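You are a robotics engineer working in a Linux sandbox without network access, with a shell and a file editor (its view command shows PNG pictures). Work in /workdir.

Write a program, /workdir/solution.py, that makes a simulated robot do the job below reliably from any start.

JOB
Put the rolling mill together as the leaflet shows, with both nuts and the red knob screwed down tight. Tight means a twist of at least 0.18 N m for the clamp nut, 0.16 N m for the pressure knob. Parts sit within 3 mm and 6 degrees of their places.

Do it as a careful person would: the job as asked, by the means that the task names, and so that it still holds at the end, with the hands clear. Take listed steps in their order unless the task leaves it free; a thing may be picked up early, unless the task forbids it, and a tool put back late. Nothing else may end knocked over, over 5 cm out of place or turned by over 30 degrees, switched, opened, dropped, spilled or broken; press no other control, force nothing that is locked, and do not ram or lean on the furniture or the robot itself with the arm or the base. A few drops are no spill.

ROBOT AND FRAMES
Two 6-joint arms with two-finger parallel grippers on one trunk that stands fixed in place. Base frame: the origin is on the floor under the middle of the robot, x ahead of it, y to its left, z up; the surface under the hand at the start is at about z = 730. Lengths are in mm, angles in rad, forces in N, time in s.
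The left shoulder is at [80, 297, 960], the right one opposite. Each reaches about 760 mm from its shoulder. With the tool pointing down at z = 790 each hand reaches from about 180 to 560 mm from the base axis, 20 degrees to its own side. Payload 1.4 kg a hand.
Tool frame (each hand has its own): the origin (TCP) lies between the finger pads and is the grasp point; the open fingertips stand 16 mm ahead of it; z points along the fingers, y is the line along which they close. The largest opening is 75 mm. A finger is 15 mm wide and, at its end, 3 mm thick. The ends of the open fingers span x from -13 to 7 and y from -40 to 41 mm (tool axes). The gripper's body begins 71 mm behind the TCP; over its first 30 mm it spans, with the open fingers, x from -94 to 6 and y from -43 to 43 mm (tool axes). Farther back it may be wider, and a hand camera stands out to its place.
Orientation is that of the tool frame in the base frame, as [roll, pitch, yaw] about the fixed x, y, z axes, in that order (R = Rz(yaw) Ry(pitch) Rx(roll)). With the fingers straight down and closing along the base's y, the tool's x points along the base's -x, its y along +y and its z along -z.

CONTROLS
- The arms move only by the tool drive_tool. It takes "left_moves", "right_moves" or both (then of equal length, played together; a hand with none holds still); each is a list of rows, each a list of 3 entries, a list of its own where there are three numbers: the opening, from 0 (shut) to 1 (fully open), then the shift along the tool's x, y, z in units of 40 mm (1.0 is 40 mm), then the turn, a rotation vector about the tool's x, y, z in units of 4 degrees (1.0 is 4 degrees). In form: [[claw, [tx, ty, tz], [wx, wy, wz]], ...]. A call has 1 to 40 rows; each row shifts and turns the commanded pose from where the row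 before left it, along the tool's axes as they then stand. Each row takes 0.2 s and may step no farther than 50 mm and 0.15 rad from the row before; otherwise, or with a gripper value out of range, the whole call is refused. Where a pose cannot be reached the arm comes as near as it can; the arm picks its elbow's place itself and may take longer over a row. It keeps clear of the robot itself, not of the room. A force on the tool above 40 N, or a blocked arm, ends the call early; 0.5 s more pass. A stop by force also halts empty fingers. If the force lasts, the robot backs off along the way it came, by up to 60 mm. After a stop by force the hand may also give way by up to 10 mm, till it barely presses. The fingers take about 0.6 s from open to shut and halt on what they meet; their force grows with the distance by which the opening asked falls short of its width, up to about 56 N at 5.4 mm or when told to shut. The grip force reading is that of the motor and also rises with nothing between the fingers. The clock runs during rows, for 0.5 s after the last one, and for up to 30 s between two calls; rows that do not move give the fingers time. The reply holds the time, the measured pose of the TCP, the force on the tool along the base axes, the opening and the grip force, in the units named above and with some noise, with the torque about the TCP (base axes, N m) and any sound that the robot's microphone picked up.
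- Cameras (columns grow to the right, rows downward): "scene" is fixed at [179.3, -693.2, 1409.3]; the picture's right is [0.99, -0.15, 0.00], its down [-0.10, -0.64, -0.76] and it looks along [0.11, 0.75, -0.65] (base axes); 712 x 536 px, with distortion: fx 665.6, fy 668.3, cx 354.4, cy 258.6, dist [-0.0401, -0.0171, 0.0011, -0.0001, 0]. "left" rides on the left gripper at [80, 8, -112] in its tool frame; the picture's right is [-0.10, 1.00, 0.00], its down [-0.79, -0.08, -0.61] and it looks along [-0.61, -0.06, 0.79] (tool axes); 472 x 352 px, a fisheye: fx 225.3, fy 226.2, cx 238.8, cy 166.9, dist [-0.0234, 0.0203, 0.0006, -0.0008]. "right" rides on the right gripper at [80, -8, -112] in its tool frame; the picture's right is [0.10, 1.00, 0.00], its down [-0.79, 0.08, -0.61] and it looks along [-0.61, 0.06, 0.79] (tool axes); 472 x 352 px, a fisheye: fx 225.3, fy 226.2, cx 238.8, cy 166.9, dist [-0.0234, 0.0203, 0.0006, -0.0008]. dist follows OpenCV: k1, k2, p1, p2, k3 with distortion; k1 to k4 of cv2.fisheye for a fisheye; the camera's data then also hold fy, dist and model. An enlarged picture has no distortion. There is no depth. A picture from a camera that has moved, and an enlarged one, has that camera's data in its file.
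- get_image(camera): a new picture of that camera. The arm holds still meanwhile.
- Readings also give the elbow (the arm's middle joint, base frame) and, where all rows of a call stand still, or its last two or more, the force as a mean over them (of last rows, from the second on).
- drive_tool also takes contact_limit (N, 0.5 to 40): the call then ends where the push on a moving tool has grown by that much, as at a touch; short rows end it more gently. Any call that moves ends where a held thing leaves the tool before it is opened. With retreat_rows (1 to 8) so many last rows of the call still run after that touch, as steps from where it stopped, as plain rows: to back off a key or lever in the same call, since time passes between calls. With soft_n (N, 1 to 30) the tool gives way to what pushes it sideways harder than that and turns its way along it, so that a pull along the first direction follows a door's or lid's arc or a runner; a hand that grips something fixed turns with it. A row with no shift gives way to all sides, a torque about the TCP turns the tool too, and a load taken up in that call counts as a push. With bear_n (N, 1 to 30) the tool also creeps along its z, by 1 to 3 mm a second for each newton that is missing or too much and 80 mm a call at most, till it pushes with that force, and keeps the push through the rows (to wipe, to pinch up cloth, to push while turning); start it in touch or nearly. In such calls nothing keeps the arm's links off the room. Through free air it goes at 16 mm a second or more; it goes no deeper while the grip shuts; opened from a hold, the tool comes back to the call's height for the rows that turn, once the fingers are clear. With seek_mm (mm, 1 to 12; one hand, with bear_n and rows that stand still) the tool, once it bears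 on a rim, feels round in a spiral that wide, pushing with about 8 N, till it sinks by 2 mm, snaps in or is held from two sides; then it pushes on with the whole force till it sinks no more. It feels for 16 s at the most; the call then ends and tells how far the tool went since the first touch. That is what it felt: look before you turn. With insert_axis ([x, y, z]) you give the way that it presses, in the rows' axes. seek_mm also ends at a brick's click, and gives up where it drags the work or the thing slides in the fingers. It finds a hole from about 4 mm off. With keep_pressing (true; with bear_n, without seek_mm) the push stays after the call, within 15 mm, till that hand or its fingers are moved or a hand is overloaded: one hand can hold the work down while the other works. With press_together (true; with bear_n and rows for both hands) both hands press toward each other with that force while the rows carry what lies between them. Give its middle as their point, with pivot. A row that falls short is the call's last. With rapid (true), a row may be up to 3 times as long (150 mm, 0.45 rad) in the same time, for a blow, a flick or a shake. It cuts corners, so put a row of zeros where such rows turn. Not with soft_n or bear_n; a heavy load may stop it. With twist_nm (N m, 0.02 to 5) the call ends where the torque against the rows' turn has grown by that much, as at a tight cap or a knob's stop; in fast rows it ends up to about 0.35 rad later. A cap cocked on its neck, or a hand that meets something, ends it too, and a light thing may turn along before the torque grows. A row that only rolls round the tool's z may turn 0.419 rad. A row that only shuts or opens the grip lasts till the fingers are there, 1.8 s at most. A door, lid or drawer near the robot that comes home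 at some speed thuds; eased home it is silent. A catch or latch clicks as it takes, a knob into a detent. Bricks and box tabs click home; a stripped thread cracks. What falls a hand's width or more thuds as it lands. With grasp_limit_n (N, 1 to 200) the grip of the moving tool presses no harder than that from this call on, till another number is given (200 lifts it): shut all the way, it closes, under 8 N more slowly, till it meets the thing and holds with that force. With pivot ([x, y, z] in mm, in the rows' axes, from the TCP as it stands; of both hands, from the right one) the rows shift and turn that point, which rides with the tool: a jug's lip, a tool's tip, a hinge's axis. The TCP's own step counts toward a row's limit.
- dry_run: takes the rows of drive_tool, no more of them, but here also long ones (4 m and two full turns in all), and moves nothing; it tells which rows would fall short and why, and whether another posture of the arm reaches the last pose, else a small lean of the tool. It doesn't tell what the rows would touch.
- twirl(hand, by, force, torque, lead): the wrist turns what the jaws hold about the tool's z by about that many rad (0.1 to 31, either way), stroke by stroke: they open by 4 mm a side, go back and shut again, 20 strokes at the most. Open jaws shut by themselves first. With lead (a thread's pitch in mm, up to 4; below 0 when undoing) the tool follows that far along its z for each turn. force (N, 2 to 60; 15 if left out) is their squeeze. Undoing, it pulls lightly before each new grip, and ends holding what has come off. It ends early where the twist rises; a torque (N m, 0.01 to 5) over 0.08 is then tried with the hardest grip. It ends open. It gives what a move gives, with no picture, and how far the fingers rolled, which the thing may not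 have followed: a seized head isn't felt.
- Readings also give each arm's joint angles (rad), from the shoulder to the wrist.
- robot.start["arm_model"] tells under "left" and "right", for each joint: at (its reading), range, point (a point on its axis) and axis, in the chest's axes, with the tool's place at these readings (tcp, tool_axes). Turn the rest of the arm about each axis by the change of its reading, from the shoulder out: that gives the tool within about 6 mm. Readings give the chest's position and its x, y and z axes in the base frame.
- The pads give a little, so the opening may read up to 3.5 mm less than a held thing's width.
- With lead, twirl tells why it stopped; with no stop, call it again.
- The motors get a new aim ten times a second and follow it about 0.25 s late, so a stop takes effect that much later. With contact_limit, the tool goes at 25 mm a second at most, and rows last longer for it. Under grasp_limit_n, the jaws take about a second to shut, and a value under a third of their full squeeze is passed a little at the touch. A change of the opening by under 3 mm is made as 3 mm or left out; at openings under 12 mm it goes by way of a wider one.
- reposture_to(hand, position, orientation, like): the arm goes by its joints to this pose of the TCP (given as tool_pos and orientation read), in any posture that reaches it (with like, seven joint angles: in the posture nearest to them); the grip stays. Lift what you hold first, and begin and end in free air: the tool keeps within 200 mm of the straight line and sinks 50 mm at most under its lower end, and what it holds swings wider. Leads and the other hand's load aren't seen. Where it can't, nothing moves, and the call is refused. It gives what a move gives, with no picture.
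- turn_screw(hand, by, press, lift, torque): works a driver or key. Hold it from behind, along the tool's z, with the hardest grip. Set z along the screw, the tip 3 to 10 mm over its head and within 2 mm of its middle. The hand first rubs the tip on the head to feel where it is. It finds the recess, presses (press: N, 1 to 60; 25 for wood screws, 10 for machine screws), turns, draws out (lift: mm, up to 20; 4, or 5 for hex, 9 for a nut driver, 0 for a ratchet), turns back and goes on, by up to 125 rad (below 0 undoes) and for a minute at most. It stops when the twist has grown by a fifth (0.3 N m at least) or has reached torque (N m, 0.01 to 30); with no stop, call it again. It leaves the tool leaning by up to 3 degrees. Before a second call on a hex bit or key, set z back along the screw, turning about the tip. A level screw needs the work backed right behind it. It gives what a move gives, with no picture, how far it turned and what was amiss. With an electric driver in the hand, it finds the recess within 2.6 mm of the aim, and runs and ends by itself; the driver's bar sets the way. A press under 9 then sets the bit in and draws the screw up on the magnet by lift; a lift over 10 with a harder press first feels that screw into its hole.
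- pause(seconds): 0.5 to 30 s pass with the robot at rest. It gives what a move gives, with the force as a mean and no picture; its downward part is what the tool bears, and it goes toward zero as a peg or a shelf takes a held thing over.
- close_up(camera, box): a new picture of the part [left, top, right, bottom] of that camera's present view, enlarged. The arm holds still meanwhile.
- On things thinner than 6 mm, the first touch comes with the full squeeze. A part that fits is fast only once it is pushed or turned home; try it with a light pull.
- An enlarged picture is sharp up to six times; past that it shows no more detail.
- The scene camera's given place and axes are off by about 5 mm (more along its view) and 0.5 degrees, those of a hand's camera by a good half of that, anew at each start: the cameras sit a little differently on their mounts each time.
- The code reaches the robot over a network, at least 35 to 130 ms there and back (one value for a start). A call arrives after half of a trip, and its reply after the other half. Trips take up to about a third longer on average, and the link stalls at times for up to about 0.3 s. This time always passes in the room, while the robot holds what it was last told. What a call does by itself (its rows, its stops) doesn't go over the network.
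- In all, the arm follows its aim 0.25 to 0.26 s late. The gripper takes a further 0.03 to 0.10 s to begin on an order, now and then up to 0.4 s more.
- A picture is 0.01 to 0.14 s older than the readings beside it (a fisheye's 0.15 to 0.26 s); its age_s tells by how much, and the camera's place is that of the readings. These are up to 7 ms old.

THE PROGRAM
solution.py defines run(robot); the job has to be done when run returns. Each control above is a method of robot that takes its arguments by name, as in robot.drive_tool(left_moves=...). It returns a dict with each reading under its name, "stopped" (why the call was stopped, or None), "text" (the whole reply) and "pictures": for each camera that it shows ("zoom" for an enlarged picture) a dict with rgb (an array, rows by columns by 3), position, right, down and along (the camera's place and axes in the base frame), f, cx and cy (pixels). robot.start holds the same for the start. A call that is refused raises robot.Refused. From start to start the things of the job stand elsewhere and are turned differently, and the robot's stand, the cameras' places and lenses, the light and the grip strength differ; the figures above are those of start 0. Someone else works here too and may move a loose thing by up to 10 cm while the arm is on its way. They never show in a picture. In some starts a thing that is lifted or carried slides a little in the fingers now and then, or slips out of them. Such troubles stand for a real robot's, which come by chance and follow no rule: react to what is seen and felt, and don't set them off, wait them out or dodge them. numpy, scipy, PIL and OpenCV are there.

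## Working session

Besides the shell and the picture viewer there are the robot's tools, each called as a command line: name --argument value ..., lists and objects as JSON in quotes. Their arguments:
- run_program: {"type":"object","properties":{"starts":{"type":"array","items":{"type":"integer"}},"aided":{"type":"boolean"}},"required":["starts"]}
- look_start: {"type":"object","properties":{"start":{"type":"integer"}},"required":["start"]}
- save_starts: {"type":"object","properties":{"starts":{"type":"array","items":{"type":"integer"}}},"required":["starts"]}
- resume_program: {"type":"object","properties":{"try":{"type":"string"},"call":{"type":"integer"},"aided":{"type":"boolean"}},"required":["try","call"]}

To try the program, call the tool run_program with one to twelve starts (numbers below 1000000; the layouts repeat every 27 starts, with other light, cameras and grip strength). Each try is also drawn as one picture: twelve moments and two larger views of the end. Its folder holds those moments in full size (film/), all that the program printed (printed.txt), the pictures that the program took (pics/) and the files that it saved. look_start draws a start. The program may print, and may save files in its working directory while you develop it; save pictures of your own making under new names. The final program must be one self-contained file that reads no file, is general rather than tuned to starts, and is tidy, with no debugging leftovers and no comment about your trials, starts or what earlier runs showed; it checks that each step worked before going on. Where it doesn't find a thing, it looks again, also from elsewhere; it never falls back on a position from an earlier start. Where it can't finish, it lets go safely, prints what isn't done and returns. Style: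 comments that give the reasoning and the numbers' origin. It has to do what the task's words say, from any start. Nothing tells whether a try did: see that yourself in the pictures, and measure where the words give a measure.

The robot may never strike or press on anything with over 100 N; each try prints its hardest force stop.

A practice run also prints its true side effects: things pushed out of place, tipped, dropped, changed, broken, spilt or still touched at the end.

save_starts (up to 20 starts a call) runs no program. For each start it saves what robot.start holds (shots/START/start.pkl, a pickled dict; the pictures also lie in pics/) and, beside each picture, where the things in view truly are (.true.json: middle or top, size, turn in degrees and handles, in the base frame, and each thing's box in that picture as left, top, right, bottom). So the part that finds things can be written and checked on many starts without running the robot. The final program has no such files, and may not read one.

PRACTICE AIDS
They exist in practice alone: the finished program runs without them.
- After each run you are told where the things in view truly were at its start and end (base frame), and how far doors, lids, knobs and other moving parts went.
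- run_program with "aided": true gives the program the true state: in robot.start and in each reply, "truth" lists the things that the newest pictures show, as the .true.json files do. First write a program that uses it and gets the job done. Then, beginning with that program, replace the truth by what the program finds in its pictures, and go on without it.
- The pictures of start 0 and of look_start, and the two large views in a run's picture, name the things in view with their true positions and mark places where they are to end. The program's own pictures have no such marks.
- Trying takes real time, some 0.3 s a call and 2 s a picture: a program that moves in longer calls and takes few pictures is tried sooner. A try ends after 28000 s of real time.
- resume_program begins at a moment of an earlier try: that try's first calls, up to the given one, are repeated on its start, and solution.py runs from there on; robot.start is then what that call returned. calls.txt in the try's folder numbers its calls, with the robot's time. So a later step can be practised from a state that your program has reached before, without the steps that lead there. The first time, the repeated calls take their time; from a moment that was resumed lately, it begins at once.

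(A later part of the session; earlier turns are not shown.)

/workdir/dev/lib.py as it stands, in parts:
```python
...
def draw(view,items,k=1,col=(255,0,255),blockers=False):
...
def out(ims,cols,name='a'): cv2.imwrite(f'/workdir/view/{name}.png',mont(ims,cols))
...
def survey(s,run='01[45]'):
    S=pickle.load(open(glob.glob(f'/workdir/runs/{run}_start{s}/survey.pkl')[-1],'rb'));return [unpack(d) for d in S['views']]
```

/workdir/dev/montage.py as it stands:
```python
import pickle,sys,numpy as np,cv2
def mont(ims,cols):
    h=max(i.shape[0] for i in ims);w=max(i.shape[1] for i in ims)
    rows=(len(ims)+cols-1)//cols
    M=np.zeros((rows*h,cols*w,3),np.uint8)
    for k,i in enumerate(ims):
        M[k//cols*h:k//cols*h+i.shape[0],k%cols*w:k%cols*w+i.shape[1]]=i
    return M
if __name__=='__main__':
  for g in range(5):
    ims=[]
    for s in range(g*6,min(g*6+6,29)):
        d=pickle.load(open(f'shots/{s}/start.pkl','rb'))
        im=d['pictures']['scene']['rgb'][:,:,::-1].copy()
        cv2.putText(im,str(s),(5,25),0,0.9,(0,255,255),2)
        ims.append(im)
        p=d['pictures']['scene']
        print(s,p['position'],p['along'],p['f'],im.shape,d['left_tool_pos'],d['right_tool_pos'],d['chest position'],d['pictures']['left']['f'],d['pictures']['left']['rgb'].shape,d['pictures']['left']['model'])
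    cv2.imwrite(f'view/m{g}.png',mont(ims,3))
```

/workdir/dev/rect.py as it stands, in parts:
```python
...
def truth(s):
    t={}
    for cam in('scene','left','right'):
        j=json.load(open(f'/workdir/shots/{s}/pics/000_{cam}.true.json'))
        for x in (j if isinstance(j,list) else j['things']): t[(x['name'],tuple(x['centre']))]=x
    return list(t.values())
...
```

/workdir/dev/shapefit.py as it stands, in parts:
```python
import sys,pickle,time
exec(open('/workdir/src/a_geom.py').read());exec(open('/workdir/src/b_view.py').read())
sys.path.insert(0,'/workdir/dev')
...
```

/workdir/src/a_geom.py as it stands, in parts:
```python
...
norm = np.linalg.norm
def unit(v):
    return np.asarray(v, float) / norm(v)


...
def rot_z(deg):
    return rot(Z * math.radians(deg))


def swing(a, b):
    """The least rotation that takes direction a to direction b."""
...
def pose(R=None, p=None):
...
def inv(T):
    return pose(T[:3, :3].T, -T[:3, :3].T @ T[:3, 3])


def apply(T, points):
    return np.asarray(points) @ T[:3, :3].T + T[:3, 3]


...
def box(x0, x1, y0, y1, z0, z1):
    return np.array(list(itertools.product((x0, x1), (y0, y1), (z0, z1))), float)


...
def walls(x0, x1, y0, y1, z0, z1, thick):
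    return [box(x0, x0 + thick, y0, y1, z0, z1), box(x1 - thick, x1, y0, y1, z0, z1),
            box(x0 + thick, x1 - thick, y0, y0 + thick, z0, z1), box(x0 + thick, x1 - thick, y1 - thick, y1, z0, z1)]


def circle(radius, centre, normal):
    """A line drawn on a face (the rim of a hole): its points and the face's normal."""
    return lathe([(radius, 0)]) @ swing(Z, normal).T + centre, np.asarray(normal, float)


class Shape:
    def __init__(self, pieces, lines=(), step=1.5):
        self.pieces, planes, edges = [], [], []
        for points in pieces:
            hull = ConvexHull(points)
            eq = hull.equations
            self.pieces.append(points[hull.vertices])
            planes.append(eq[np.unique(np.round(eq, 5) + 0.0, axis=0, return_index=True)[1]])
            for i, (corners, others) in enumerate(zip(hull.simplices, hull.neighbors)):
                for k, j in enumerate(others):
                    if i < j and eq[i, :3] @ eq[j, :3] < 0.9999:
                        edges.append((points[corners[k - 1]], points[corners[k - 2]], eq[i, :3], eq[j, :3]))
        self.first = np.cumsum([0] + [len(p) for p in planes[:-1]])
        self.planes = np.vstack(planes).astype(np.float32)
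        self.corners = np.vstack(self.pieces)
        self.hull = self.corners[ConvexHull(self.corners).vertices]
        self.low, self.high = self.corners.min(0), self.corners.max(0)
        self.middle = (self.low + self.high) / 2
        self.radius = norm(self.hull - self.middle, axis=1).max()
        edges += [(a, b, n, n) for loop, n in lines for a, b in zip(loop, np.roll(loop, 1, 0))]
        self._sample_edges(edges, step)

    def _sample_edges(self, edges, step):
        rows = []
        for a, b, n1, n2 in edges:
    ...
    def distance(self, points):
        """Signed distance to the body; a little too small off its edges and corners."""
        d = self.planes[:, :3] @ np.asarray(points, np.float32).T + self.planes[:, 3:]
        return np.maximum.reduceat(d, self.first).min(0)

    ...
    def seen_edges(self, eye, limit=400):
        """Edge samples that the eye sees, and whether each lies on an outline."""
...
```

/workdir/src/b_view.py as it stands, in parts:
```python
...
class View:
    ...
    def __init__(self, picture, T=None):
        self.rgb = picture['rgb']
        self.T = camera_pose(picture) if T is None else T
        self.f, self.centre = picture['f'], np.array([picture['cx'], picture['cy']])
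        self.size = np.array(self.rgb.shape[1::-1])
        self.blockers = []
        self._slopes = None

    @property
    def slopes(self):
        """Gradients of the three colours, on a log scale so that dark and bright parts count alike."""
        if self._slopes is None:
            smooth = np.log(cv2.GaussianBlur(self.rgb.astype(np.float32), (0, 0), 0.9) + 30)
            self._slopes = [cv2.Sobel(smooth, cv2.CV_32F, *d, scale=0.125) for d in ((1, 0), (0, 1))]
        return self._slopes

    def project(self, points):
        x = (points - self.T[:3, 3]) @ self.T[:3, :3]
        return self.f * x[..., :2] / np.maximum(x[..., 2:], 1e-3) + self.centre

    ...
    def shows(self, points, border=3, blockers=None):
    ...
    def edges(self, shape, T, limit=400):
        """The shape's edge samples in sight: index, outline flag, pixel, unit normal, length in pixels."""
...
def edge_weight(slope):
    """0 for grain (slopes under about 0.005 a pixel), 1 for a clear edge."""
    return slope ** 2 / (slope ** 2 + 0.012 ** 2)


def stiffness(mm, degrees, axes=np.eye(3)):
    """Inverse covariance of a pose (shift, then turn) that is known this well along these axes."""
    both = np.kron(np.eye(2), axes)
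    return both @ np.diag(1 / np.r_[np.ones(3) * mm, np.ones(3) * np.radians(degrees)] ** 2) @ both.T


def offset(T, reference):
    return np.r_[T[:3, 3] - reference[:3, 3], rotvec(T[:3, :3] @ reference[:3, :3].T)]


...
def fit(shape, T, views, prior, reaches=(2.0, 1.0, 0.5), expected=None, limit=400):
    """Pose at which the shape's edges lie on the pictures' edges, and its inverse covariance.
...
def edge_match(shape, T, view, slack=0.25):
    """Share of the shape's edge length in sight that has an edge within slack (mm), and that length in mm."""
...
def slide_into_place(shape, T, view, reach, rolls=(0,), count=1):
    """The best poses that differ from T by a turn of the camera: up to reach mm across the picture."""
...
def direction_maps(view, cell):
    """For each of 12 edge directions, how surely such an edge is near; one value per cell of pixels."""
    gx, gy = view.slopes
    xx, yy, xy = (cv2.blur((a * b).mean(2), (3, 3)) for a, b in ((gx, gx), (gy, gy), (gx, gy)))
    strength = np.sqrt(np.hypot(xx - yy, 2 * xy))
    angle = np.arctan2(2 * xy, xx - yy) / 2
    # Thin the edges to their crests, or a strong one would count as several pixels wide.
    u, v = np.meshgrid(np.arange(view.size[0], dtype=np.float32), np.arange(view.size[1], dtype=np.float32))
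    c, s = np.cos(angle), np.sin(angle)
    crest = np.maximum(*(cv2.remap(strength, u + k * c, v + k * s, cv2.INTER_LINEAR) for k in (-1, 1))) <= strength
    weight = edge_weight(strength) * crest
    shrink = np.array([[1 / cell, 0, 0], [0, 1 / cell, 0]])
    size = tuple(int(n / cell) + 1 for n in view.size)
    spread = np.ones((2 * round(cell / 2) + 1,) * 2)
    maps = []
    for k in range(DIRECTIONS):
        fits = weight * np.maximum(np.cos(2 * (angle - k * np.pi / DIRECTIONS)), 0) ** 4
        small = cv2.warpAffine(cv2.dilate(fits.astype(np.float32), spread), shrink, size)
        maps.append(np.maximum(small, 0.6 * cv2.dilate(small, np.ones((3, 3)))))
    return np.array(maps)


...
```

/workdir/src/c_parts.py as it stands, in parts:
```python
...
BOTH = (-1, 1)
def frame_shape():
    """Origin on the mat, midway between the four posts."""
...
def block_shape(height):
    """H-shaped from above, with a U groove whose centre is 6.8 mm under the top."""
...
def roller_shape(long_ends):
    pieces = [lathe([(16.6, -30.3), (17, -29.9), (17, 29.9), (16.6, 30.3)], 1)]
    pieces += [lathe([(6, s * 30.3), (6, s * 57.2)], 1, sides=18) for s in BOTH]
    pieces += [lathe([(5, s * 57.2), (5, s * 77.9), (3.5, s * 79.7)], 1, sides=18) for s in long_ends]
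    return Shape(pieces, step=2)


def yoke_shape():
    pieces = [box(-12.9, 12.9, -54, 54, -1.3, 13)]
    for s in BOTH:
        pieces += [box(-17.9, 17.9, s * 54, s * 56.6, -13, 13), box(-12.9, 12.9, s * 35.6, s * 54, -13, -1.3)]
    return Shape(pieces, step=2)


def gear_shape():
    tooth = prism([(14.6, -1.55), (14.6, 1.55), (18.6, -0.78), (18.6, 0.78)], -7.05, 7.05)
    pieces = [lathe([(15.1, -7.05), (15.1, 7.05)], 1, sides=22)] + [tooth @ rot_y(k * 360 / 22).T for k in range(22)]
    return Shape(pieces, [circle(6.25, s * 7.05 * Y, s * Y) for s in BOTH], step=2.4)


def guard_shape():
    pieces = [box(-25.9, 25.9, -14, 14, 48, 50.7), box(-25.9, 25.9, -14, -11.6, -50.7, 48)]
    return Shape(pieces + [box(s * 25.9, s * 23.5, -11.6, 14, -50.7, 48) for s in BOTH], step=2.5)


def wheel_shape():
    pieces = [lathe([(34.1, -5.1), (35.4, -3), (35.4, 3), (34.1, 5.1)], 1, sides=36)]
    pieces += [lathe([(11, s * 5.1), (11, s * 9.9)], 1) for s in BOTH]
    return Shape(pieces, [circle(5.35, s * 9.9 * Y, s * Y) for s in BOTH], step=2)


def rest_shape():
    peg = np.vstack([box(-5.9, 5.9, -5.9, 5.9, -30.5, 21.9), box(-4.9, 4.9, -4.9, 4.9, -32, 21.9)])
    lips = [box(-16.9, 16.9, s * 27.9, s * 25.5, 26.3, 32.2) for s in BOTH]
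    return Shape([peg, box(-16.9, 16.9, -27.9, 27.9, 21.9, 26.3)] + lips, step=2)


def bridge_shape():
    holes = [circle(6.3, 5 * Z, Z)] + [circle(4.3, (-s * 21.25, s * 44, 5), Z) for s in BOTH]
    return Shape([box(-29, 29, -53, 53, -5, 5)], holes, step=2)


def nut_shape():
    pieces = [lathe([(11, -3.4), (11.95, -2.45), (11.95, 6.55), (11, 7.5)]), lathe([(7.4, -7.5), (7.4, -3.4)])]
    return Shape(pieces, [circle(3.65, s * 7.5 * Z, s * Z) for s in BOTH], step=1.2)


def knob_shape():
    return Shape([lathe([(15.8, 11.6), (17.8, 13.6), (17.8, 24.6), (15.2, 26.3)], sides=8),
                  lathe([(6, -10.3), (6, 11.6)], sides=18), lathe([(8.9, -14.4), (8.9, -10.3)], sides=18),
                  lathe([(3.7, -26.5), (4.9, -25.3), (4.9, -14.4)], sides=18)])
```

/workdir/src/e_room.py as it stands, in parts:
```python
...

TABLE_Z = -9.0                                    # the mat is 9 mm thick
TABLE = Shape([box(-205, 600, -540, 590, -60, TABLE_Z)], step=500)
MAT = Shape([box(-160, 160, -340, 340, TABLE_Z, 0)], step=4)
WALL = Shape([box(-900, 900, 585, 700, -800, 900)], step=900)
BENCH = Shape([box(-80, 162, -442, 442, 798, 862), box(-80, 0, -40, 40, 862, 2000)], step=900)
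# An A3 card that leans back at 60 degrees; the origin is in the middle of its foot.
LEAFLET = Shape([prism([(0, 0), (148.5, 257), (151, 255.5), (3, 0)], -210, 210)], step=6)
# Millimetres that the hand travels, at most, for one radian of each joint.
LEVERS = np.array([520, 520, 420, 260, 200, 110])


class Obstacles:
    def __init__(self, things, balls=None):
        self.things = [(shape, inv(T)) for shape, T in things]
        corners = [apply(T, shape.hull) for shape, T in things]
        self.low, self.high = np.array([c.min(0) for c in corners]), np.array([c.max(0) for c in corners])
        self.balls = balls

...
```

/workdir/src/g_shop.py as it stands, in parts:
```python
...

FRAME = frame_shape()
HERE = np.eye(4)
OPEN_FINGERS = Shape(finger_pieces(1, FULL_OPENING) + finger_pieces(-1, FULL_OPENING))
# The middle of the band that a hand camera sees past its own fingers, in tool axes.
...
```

View /workdir/view/a.png

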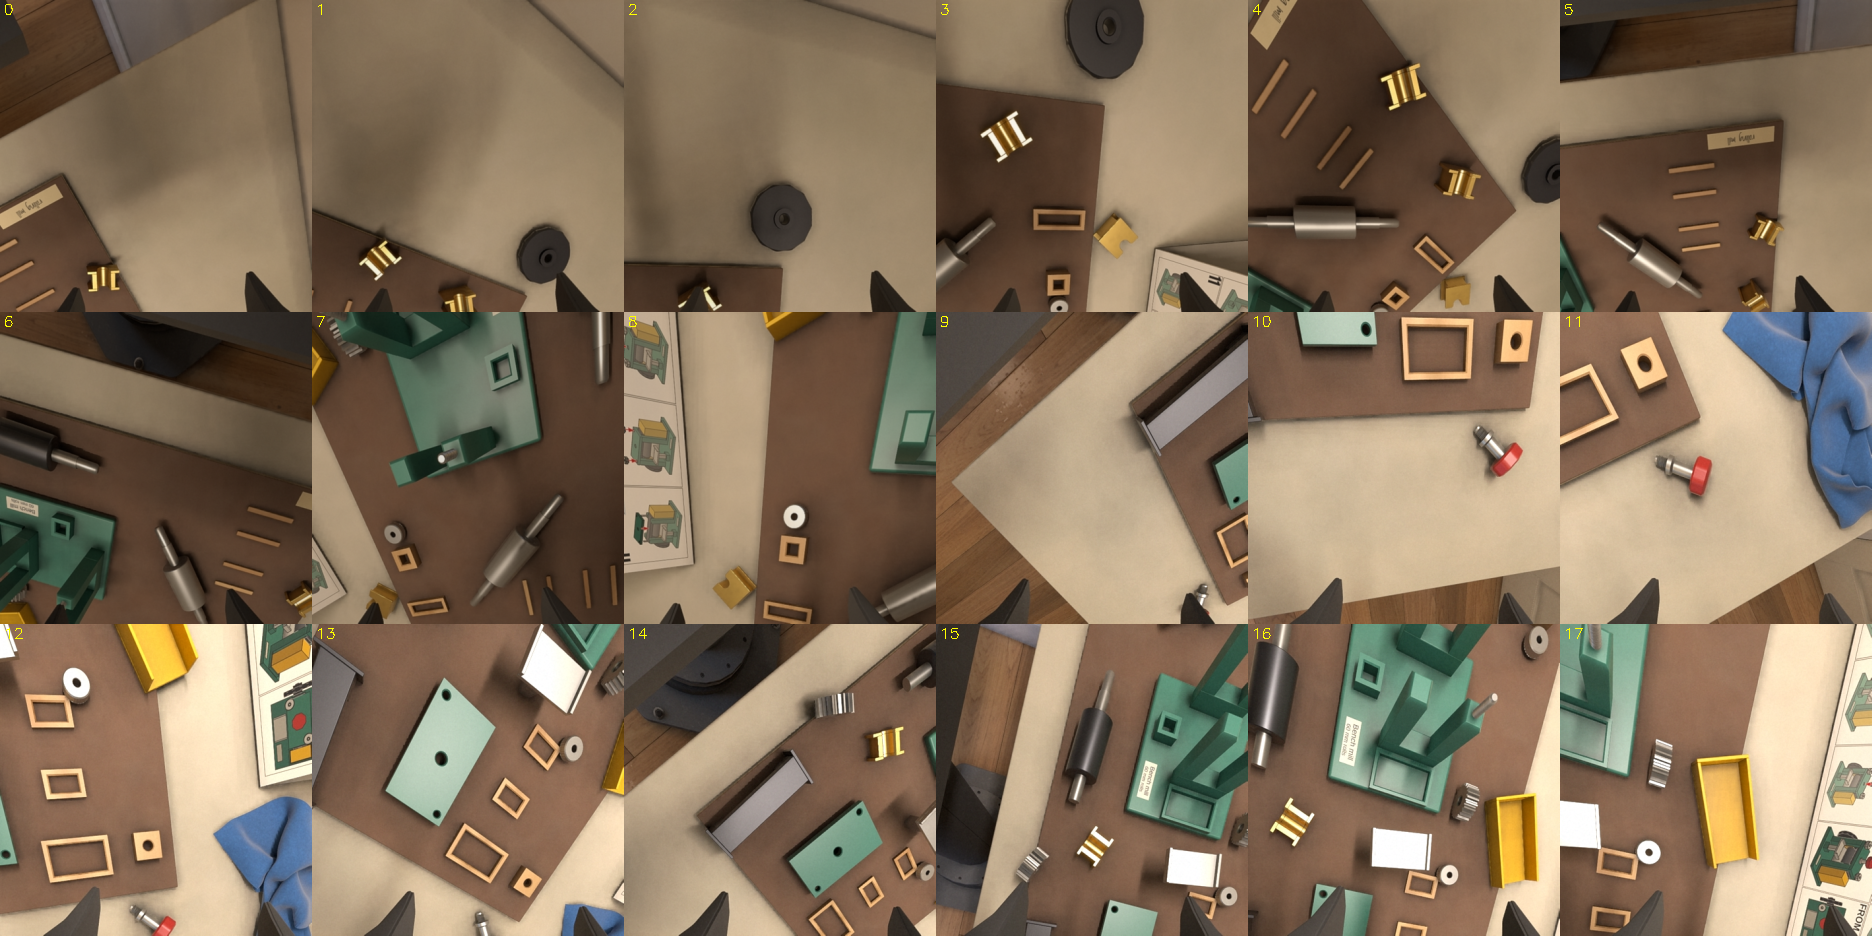

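```bash
cd /workdir && python - <<'E'
import re
s=open('src/e_room.py').read()
s=s.replace('''MAT = Shape([box(-160, 160, -340, 340, TABLE_Z, 0)], step=4)
''','')
s=s.replace('''TABLE_Z = -9.0                                    # the mat is 9 mm thick
''','''TABLE_Z = -9.0                                    # the mat is 9 mm thick


def mat_shape():
    """The mat that the frame is fixed on, with its label and the wooden nests that the parts came in."""
    pieces = [box(-158, 154.8, -351.3, 325, TABLE_Z, 0), box(108.7, 137.3, -311.3, -282.7, 0, 13)]
    pieces += [box(x + s * 12.1, x + s * 15.9, 198, 249.6, 0, 8) for x in (-43.3, -111.2) for s in BOTH]
    for x, y, a, b, height, thick in ((112.7, 213, 29.1, 11.2, 7, 5.5), (112.4, 137.9, 13.7, 13.7, 15.5, 7.5),
                                      (48.8, -172, 20.5, 12.7, 4.3, 4.6), (48.8, -232, 20.5, 12.7, 4.3, 4.6),
                                      (51, -302, 32.9, 20.7, 5, 5.3)):
        pieces += walls(x - a, x + a, y - b, y + b, 0, height, thick)
    label = np.array([[-155, 243, 0], [-141, 243, 0], [-141, 315, 0], [-155, 315, 0]], float)
    return Shape(pieces, [(label, Z), circle(6, (123, -297, 13), Z)], step=4)


MAT = mat_shape()
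''')
open('src/e_room.py','w').write(s)
E
cd dev && cat > t.py <<'E'
from lib import *
from rect import truth
import collections
# colour statistics of parts and ground, relative to the table's colour
for s in (0,3,8,9,14,16,17,18,21):
    V=survey(s);tr=truth(s);F=np.array([x for x in tr if x['name']=='bridge plate'][0]['centre'])+[35,247,-13]
    row=[]
    for arm in('left','right'):
        tab=[];mat=[]
        for v in V:
            if v.arm!=arm: continue
            G=np.stack(np.meshgrid(np.arange(-190,200,10),np.arange(-520,560,10),[0]),-1).reshape(-1,3).astype(float)
            ok=v.shows(G);G=G[ok];px=v.project(G).round().astype(int);c=np.log(cv2.blur(v.rgb,(3,3))[px[:,1],px[:,0]]+8.)
            on=MAT.distance(G-[0,0,3])<-2;off=MAT.distance(G-[0,0,3])>8
            tab+=list(c[off]);mat+=list(c[on])
        f=lambda c:np.median(np.c_[c[:,0]-c[:,1],c[:,1]-c[:,2],c[:,1]],0)
        row+=[f(np.array(tab)),f(np.array(mat))-f(np.array(tab))]
    print(s,*row)
print(json.dumps(tr[0]))
E
OMP_NUM_THREADS=1 python t.py
```

```text
0 [0.13 0.21 5.08] [ 0.17  0.06 -0.61] [0.15 0.22 5.37] [ 0.17  0.06 -0.67]
3 [0.09 0.15 4.96] [ 0.15  0.04 -0.56] [0.09 0.17 5.01] [ 0.15  0.04 -0.58]
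8 [0.04 0.15 5.15] [ 0.17  0.06 -0.53] [0.18 0.21 5.08] [ 0.16  0.06 -0.59]
9 [0.14 0.22 4.91] [ 0.16  0.04 -0.63] [0.11 0.18 5.27] [ 0.15  0.04 -0.59]
14 [0.04 0.17 5.12] [ 0.16  0.05 -0.68] [0.09 0.17 5.16] [ 0.15  0.05 -0.62]
16 [0.09 0.16 5.02] [ 0.16  0.05 -0.56] [0.09 0.16 5.2 ] [ 0.16  0.06 -0.51]
17 [0.08 0.18 5.03] [ 0.16  0.05 -0.59] [0.11 0.18 5.08] [ 0.16  0.05 -0.58]
18 [0.14 0.22 5.09] [ 0.16  0.06 -0.59] [0.15 0.2  5.14] [ 0.15  0.05 -0.67]
21 [0.08 0.15 4.94] [ 0.16  0.05 -0.56] [0.01 0.08 4.93] [ 0.16  0.05 -0.64]
{"name": "short bearing block", "centre": [435.0, 378.0, 748.0], "size": [24.0, 36.0, 19.0], "yaw": 98.0, "tilt": 0, "foot_top_z": [739.0, 758.0], "box": [405, 149, 421, 165]}
```

```bash
cd /workdir && cat >> src/c_parts.py <<'E'


HALF_TURN = rot_z(180)


class Kind:
    """A sort of part: its shape and colour, the ways it can lie, and the turns that leave it looking the same."""

    def __init__(self, name, shape, colour, grams, downs, flip=True, axis=None):
        self.name, self.shape, self.colour, self.grams, self.axis = name, shape, colour, grams, axis
        self.flips = [np.eye(3), HALF_TURN] if flip else [np.eye(3)]
        self.rests = [self.resting(swing(down, -Z)) for down in downs]

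    def resting(self, R, at=(0, 0, 0)):
        """The pose with this orientation whose lowest point is level with a place."""
        return pose(R, np.asarray(at) - Z * (self.shape.hull @ R[2]).min())

    def nearest(self, T, reference):
        """Of the poses that look the same as T, the one that is turned least from the reference."""
        R = reference[:3, :3]
        options = [T[:3, :3] @ F for F in self.flips]
        if self.axis is not None:
            options = [swing(R @ self.axis, option @ self.axis) @ R for option in options]
        return pose(max(options, key=lambda option: (option * R).sum()), T[:3, 3])

    def gap(self, T, reference):
        return gap(self.nearest(T, reference), reference)

    @functools.cached_property
    def lies(self):
        """Every way of lying on a level top, in steps that move no corner by more than 5 mm."""
        found = []
        for rest in self.rests:
            period = next(p for p in (1, 180, 360) if self.gap(pose(rot_z(p)) @ rest, rest)[1] < 0.1)
            steps = math.ceil(math.radians(period) * self.shape.radius / 5)
            found += [pose(rot_z(period * k / steps)) @ rest for k in range(steps)]
        return found


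BLOCK_DOWNS = (-Z, Z, Y, X)
SHORT_BLOCK = Kind('short bearing block', block_shape(19), 'brass', 30, BLOCK_DOWNS)
TALL_BLOCK = Kind('tall bearing block', block_shape(34), 'brass', 50, BLOCK_DOWNS)
PLAIN_ROLLER = Kind('plain roller', roller_shape(BOTH), 'steel', 150, [-Z], axis=Y)
DIMPLED_ROLLER = Kind('dimpled roller', roller_shape([-1]), 'dark', 150, [-Z], flip=False, axis=Y)
YOKE = Kind('pressure yoke', yoke_shape(), 'dark', 100, (-Z, Z, X))
GEAR = Kind('steel gear', gear_shape(), 'steel', 40, (-Z, Y), axis=Y)
GUARD = Kind('gear guard', guard_shape(), 'yellow', 30, (-Z, Z, -Y, Y, X), flip=False)
WHEEL = Kind('hand wheel', wheel_shape(), 'dark', 50, (Y, -Z), axis=Y)
REST = Kind('feed rest', rest_shape(), 'steel', 40, (-Z, Z, (1, 0, -0.22), (0, 1, -0.43)))
BRIDGE = Kind('bridge plate', bridge_shape(), 'green', 100, [-Z])
NUT = Kind('clamp nut', nut_shape(), 'steel', 20, (-Z, Z, X), flip=False, axis=Z)
KNOB = Kind('pressure knob', knob_shape(), 'red', 40, ((0.883, 0.366, -0.293), Z), flip=False, axis=Z)
KIT = [SHORT_BLOCK] * 2 + [PLAIN_ROLLER] + [TALL_BLOCK] * 2 + [DIMPLED_ROLLER, YOKE, GEAR, GEAR, GUARD, WHEEL, REST,
                                                                BRIDGE, NUT, NUT, KNOB]
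E
python - <<'E'
s=open('/workdir/src/a_geom.py').read()
s=s.replace('''        self._sample_edges(edges, step)

''','''        self._sample_edges(edges, step)
        self.sketches = {}

''')
s+='''
    def sketch(self, direction):
        """A few edge samples as seen from afar, with their weights in mm; kept for directions 10 degrees apart."""
        key = tuple(np.round(6 * direction).astype(int))
        if key not in self.sketches:
            index, outline = self.seen_edges(self.middle + 400 * unit(np.add(key, 0.01)), 10000)
            weight = self.length[index] * np.where(outline, 1, 0.6) * norm(np.cross(self.along[index], unit(key)), axis=1)
            total = np.cumsum(weight)
            index = index[np.searchsorted(total, (np.arange(100) + 0.5) * total[-1] / 100)]
            self.sketches[key] = np.vstack([self.point[index], self.point[index] + self.along[index]]), total[-1]
        return self.sketches[key]
'''
open('/workdir/src/a_geom.py','w').write(s)
E
cat > src/f_find.py <<'E'


# ----------------------------------------------------------------------------------------------
# Finding parts: edges that nothing known accounts for mark the places worth trying, every way of
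# lying is tried there, and the poses that account for the most edge length win.
# ----------------------------------------------------------------------------------------------

FRAME = frame_shape()
HERE = np.eye(4)
FIXTURES = Shape(MAT.pieces + FRAME.pieces, step=4)


def ground_level(point):
    return 0.0 if (point[:2] > MAT.low[:2]).all() and (point[:2] < MAT.high[:2]).all() else TABLE_Z


def register(view):
    """Corrects a view's pose, good to about 3 mm as it comes, by the mat and the frame where it shows them."""
    if edge_match(FIXTURES, HERE, view)[1] > 300:
        T = slide_into_place(FIXTURES, HERE, view, 7, rolls=(-1, 0, 1))[0]
        T = fit(FIXTURES, T, [view], stiffness(3, 0.5), (3, 1.5), expected=HERE, limit=800)[0]
        if edge_match(FIXTURES, T, view)[0] > 0.4:
            view.move(inv(T))


def silhouette(view, shape, T, grow=0):
    mask = np.zeros(view.size[::-1], np.uint8)
    for piece in shape.pieces:
        points = apply(T, piece)
        if ((points - view.T[:3, 3]) @ view.T[:3, 2]).min() > 5:
            cv2.fillConvexPoly(mask, cv2.convexHull(view.project(points).round().astype(np.int32)), 1)
    return cv2.dilate(mask, np.ones((2 * grow + 1,) * 2)) > 0


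def strange_edges(view, known):
    """Crests of edges that no known thing accounts for, and where in the picture a part could be seen."""
    weight, angle = view.crests
    usable = silhouette(view, Shape([box(-196, 400, -532, 540, -10, TABLE_Z)], step=900), HERE)
    for shape, T in view.blockers:
        usable &= ~silhouette(view, shape, T, 4)
    drawn = np.zeros(view.size[::-1], np.uint8)
    for shape, T in known:
        if shape is FIXTURES:
            index, _, pixel, normal, length = view.edges(shape, T, 5000)
            reach = normal[:, ::-1] * [1, -1] * length[:, None] / 2
            cv2.polylines(drawn, np.stack([pixel - reach, pixel + reach], 1).round().astype(np.int32), False, 1, 5)
        else:
            usable &= ~silhouette(view, shape, T, 4)
    return np.where(usable & (drawn == 0) & (weight > 0.6), weight, 0), usable
E
python - <<'E'
s=open('/workdir/src/b_view.py').read()
s=s.replace('''        self.blockers = []
        self._slopes = None

    @property
    def slopes(self):
        """Gradients of the three colours, on a log scale so that dark and bright parts count alike."""
        if self._slopes is None:
            smooth = np.log(cv2.GaussianBlur(self.rgb.astype(np.float32), (0, 0), 0.9) + 30)
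            self._slopes = [cv2.Sobel(smooth, cv2.CV_32F, *d, scale=0.125) for d in ((1, 0), (0, 1))]
        return self._slopes
''','''        self.blockers, self.maps = [], {}

    def move(self, by):
        self.T, self.blockers = by @ self.T, [(shape, by @ T) for shape, T in self.blockers]

    @functools.cached_property
    def slopes(self):
        """Gradients of the three colours, on a log scale so that dark and bright parts count alike."""
        smooth = np.log(cv2.GaussianBlur(self.rgb.astype(np.float32), (0, 0), 0.9) + 30)
        return [cv2.Sobel(smooth, cv2.CV_32F, *d, scale=0.125) for d in ((1, 0), (0, 1))]

    @functools.cached_property
    def crests(self):
        """Weight and direction of edges, thinned to one pixel so that a strong one does not count as several."""
        gx, gy = self.slopes
        xx, yy, xy = (cv2.blur((a * b).mean(2), (3, 3)) for a, b in ((gx, gx), (gy, gy), (gx, gy)))
        strength = np.sqrt(np.hypot(xx - yy, 2 * xy))
        angle = np.arctan2(2 * xy, xx - yy) / 2
        u, v = np.meshgrid(*(np.arange(n, dtype=np.float32) for n in self.size))
        c, s = np.cos(angle), np.sin(angle)
        beside = np.maximum(*(cv2.remap(strength, u + k * c, v + k * s, cv2.INTER_LINEAR) for k in (-1, 1)))
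        return edge_weight(strength) * (beside <= strength), angle
''')
a=s.index('    gx, gy = view.slopes\n    xx, yy, xy = (cv2.blur((a * b).mean(2), (3, 3)) for a, b in ((gx, gx), (gy, gy), (gx, gy)))\n    strength = np.sqrt(np.hypot(xx - yy, 2 * xy))\n    angle = np.arctan2(2 * xy, xx - yy) / 2\n    # Thin')
b=s.index('    shrink = np.array')
s=s[:a]+'    weight, angle = view.crests\n'+s[b:]
open('/workdir/src/b_view.py','w').write(s)
s=open('/workdir/src/g_shop.py').read()
s=s.replace('''FRAME = frame_shape()
HERE = np.eye(4)
''','')
open('/workdir/src/g_shop.py','w').write(s)
E
cd dev && cat > t.py <<'E'
from lib import *
print({k.name:len(k.lies) for k in KIT})
V=survey(9);ims=[]
t=time.time()
for v in V: register(v)
print(time.time()-t)
for v in V:
    e,u=strange_edges(v,[(FIXTURES,HERE)]);im=(v.rgb[:,:,::-1]*np.where(u,.7,.3)[...,None]).astype(np.uint8);im[e>0]=(0,255,0);ims.append(cv2.resize(im,None,fx=.66,fy=.66,interpolation=cv2.INTER_AREA))
print(time.time()-t)
out(ims,6)
E
OMP_NUM_THREADS=1 python t.py
```

```text
{'short bearing block': 90, 'plain roller': 51, 'tall bearing block': 106, 'dimpled roller': 87, 'pressure yoke': 155, 'steel gear': 14, 'gear guard': 370, 'hand wheel': 24, 'feed rest': 174, 'bridge plate': 39, 'clamp nut': 20, 'pressure knob': 40}
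0.9796209335327148
1.347809076309204
```

View /workdir/view/a.png

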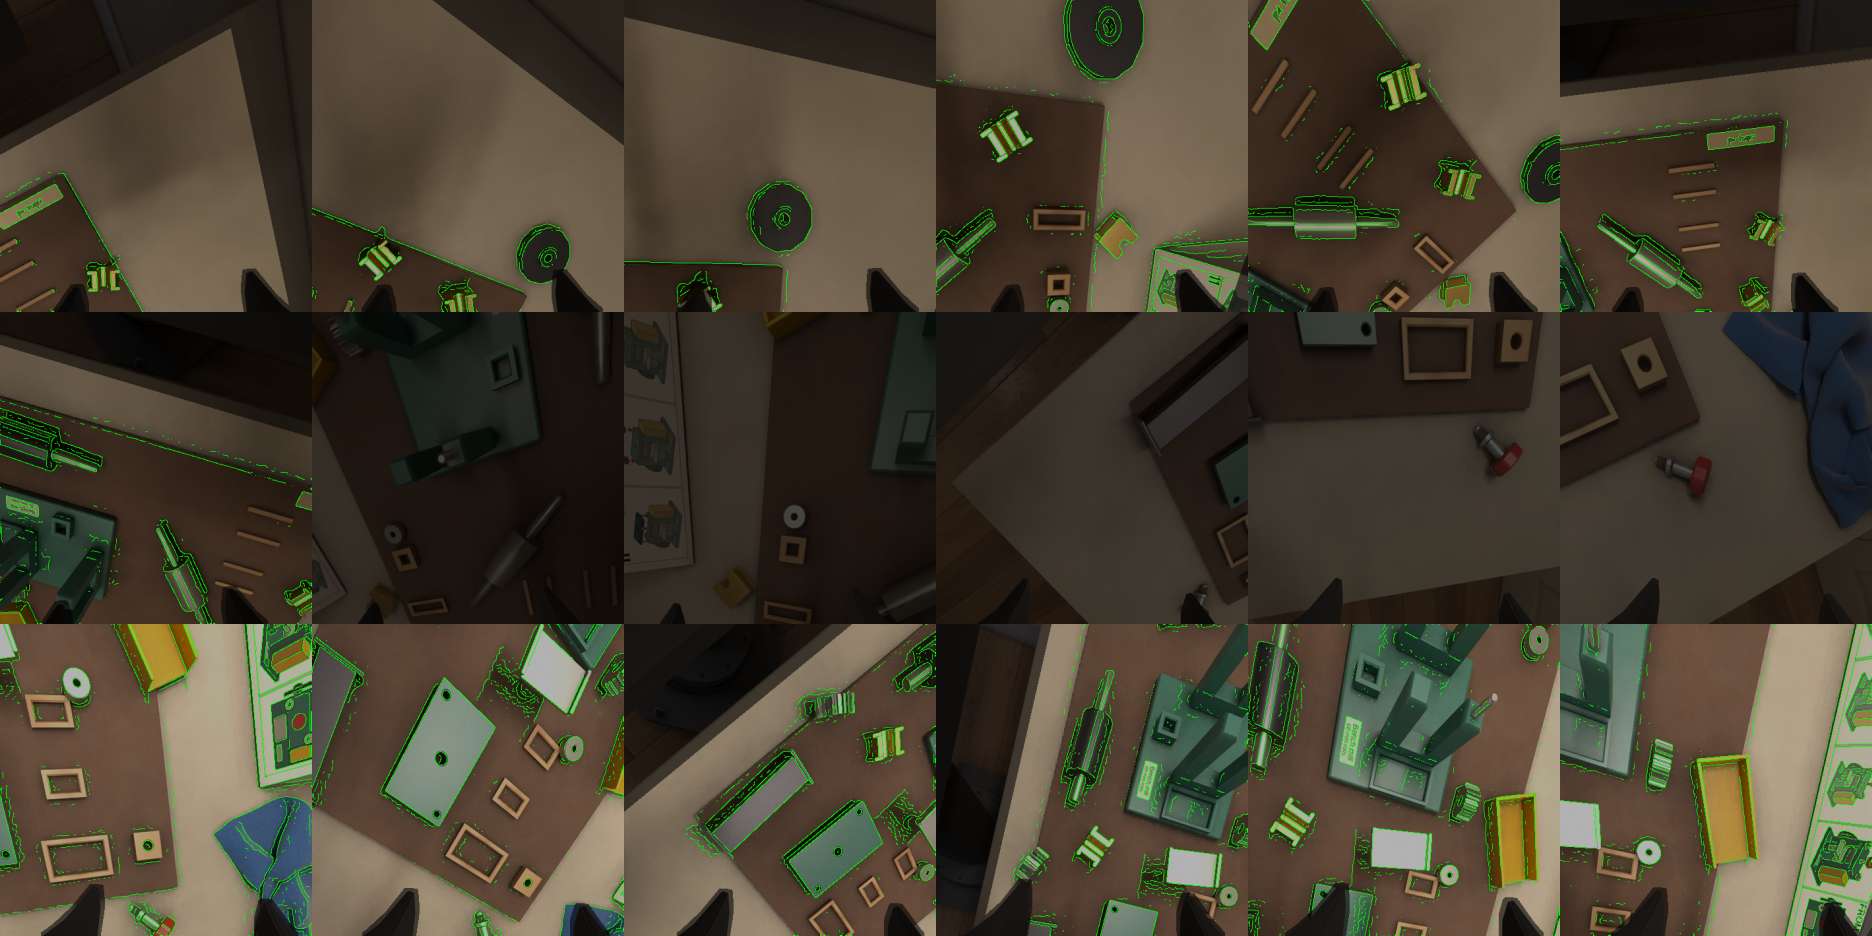

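```bash
cd /workdir/dev && cat > t.py <<'E'
from lib import *
ims=[]
for s,ks in((9,(1,5)),(3,(3,5)),(17,(3,5))):
  V=survey(s)
  for k in ks:
    v=V[k];T=v.T;register(v);print(s,k,offset(v.T,T)*[1,1,1,57,57,57],edge_match(FIXTURES,HERE,v))
    ims.append(draw(v,[(FIXTURES,HERE)],1.2,blockers=True))
out(ims,3)
E
OMP_NUM_THREADS=1 python t.py
```

```text
9 1 [0. 0. 0. 0. 0. 0.] (np.float64(0.318039816972716), np.float64(219.8158049050194))
9 5 [ 0.12 -2.82 -0.76  0.47 -0.18 -0.33] (np.float64(0.6920347733114443), np.float64(621.2160941066229))
3 3 [ 3.07  1.25 -0.76 -0.24  0.21 -0.  ] (np.float64(0.668163994187371), np.float64(470.76991870967595))
3 5 [ 4.35  0.37  1.38 -0.11  0.44  0.13] (np.float64(0.5799440216393869), np.float64(556.4081789048616))
17 3 [ 0.84  0.83 -0.6  -0.29  0.37  0.54] (np.float64(0.6777726320063486), np.float64(607.5004203011962))
17 5 [-2.01 -4.04  4.3   0.04 -0.21  0.23] (np.float64(0.6582788694239172), np.float64(707.4319658985161))
```

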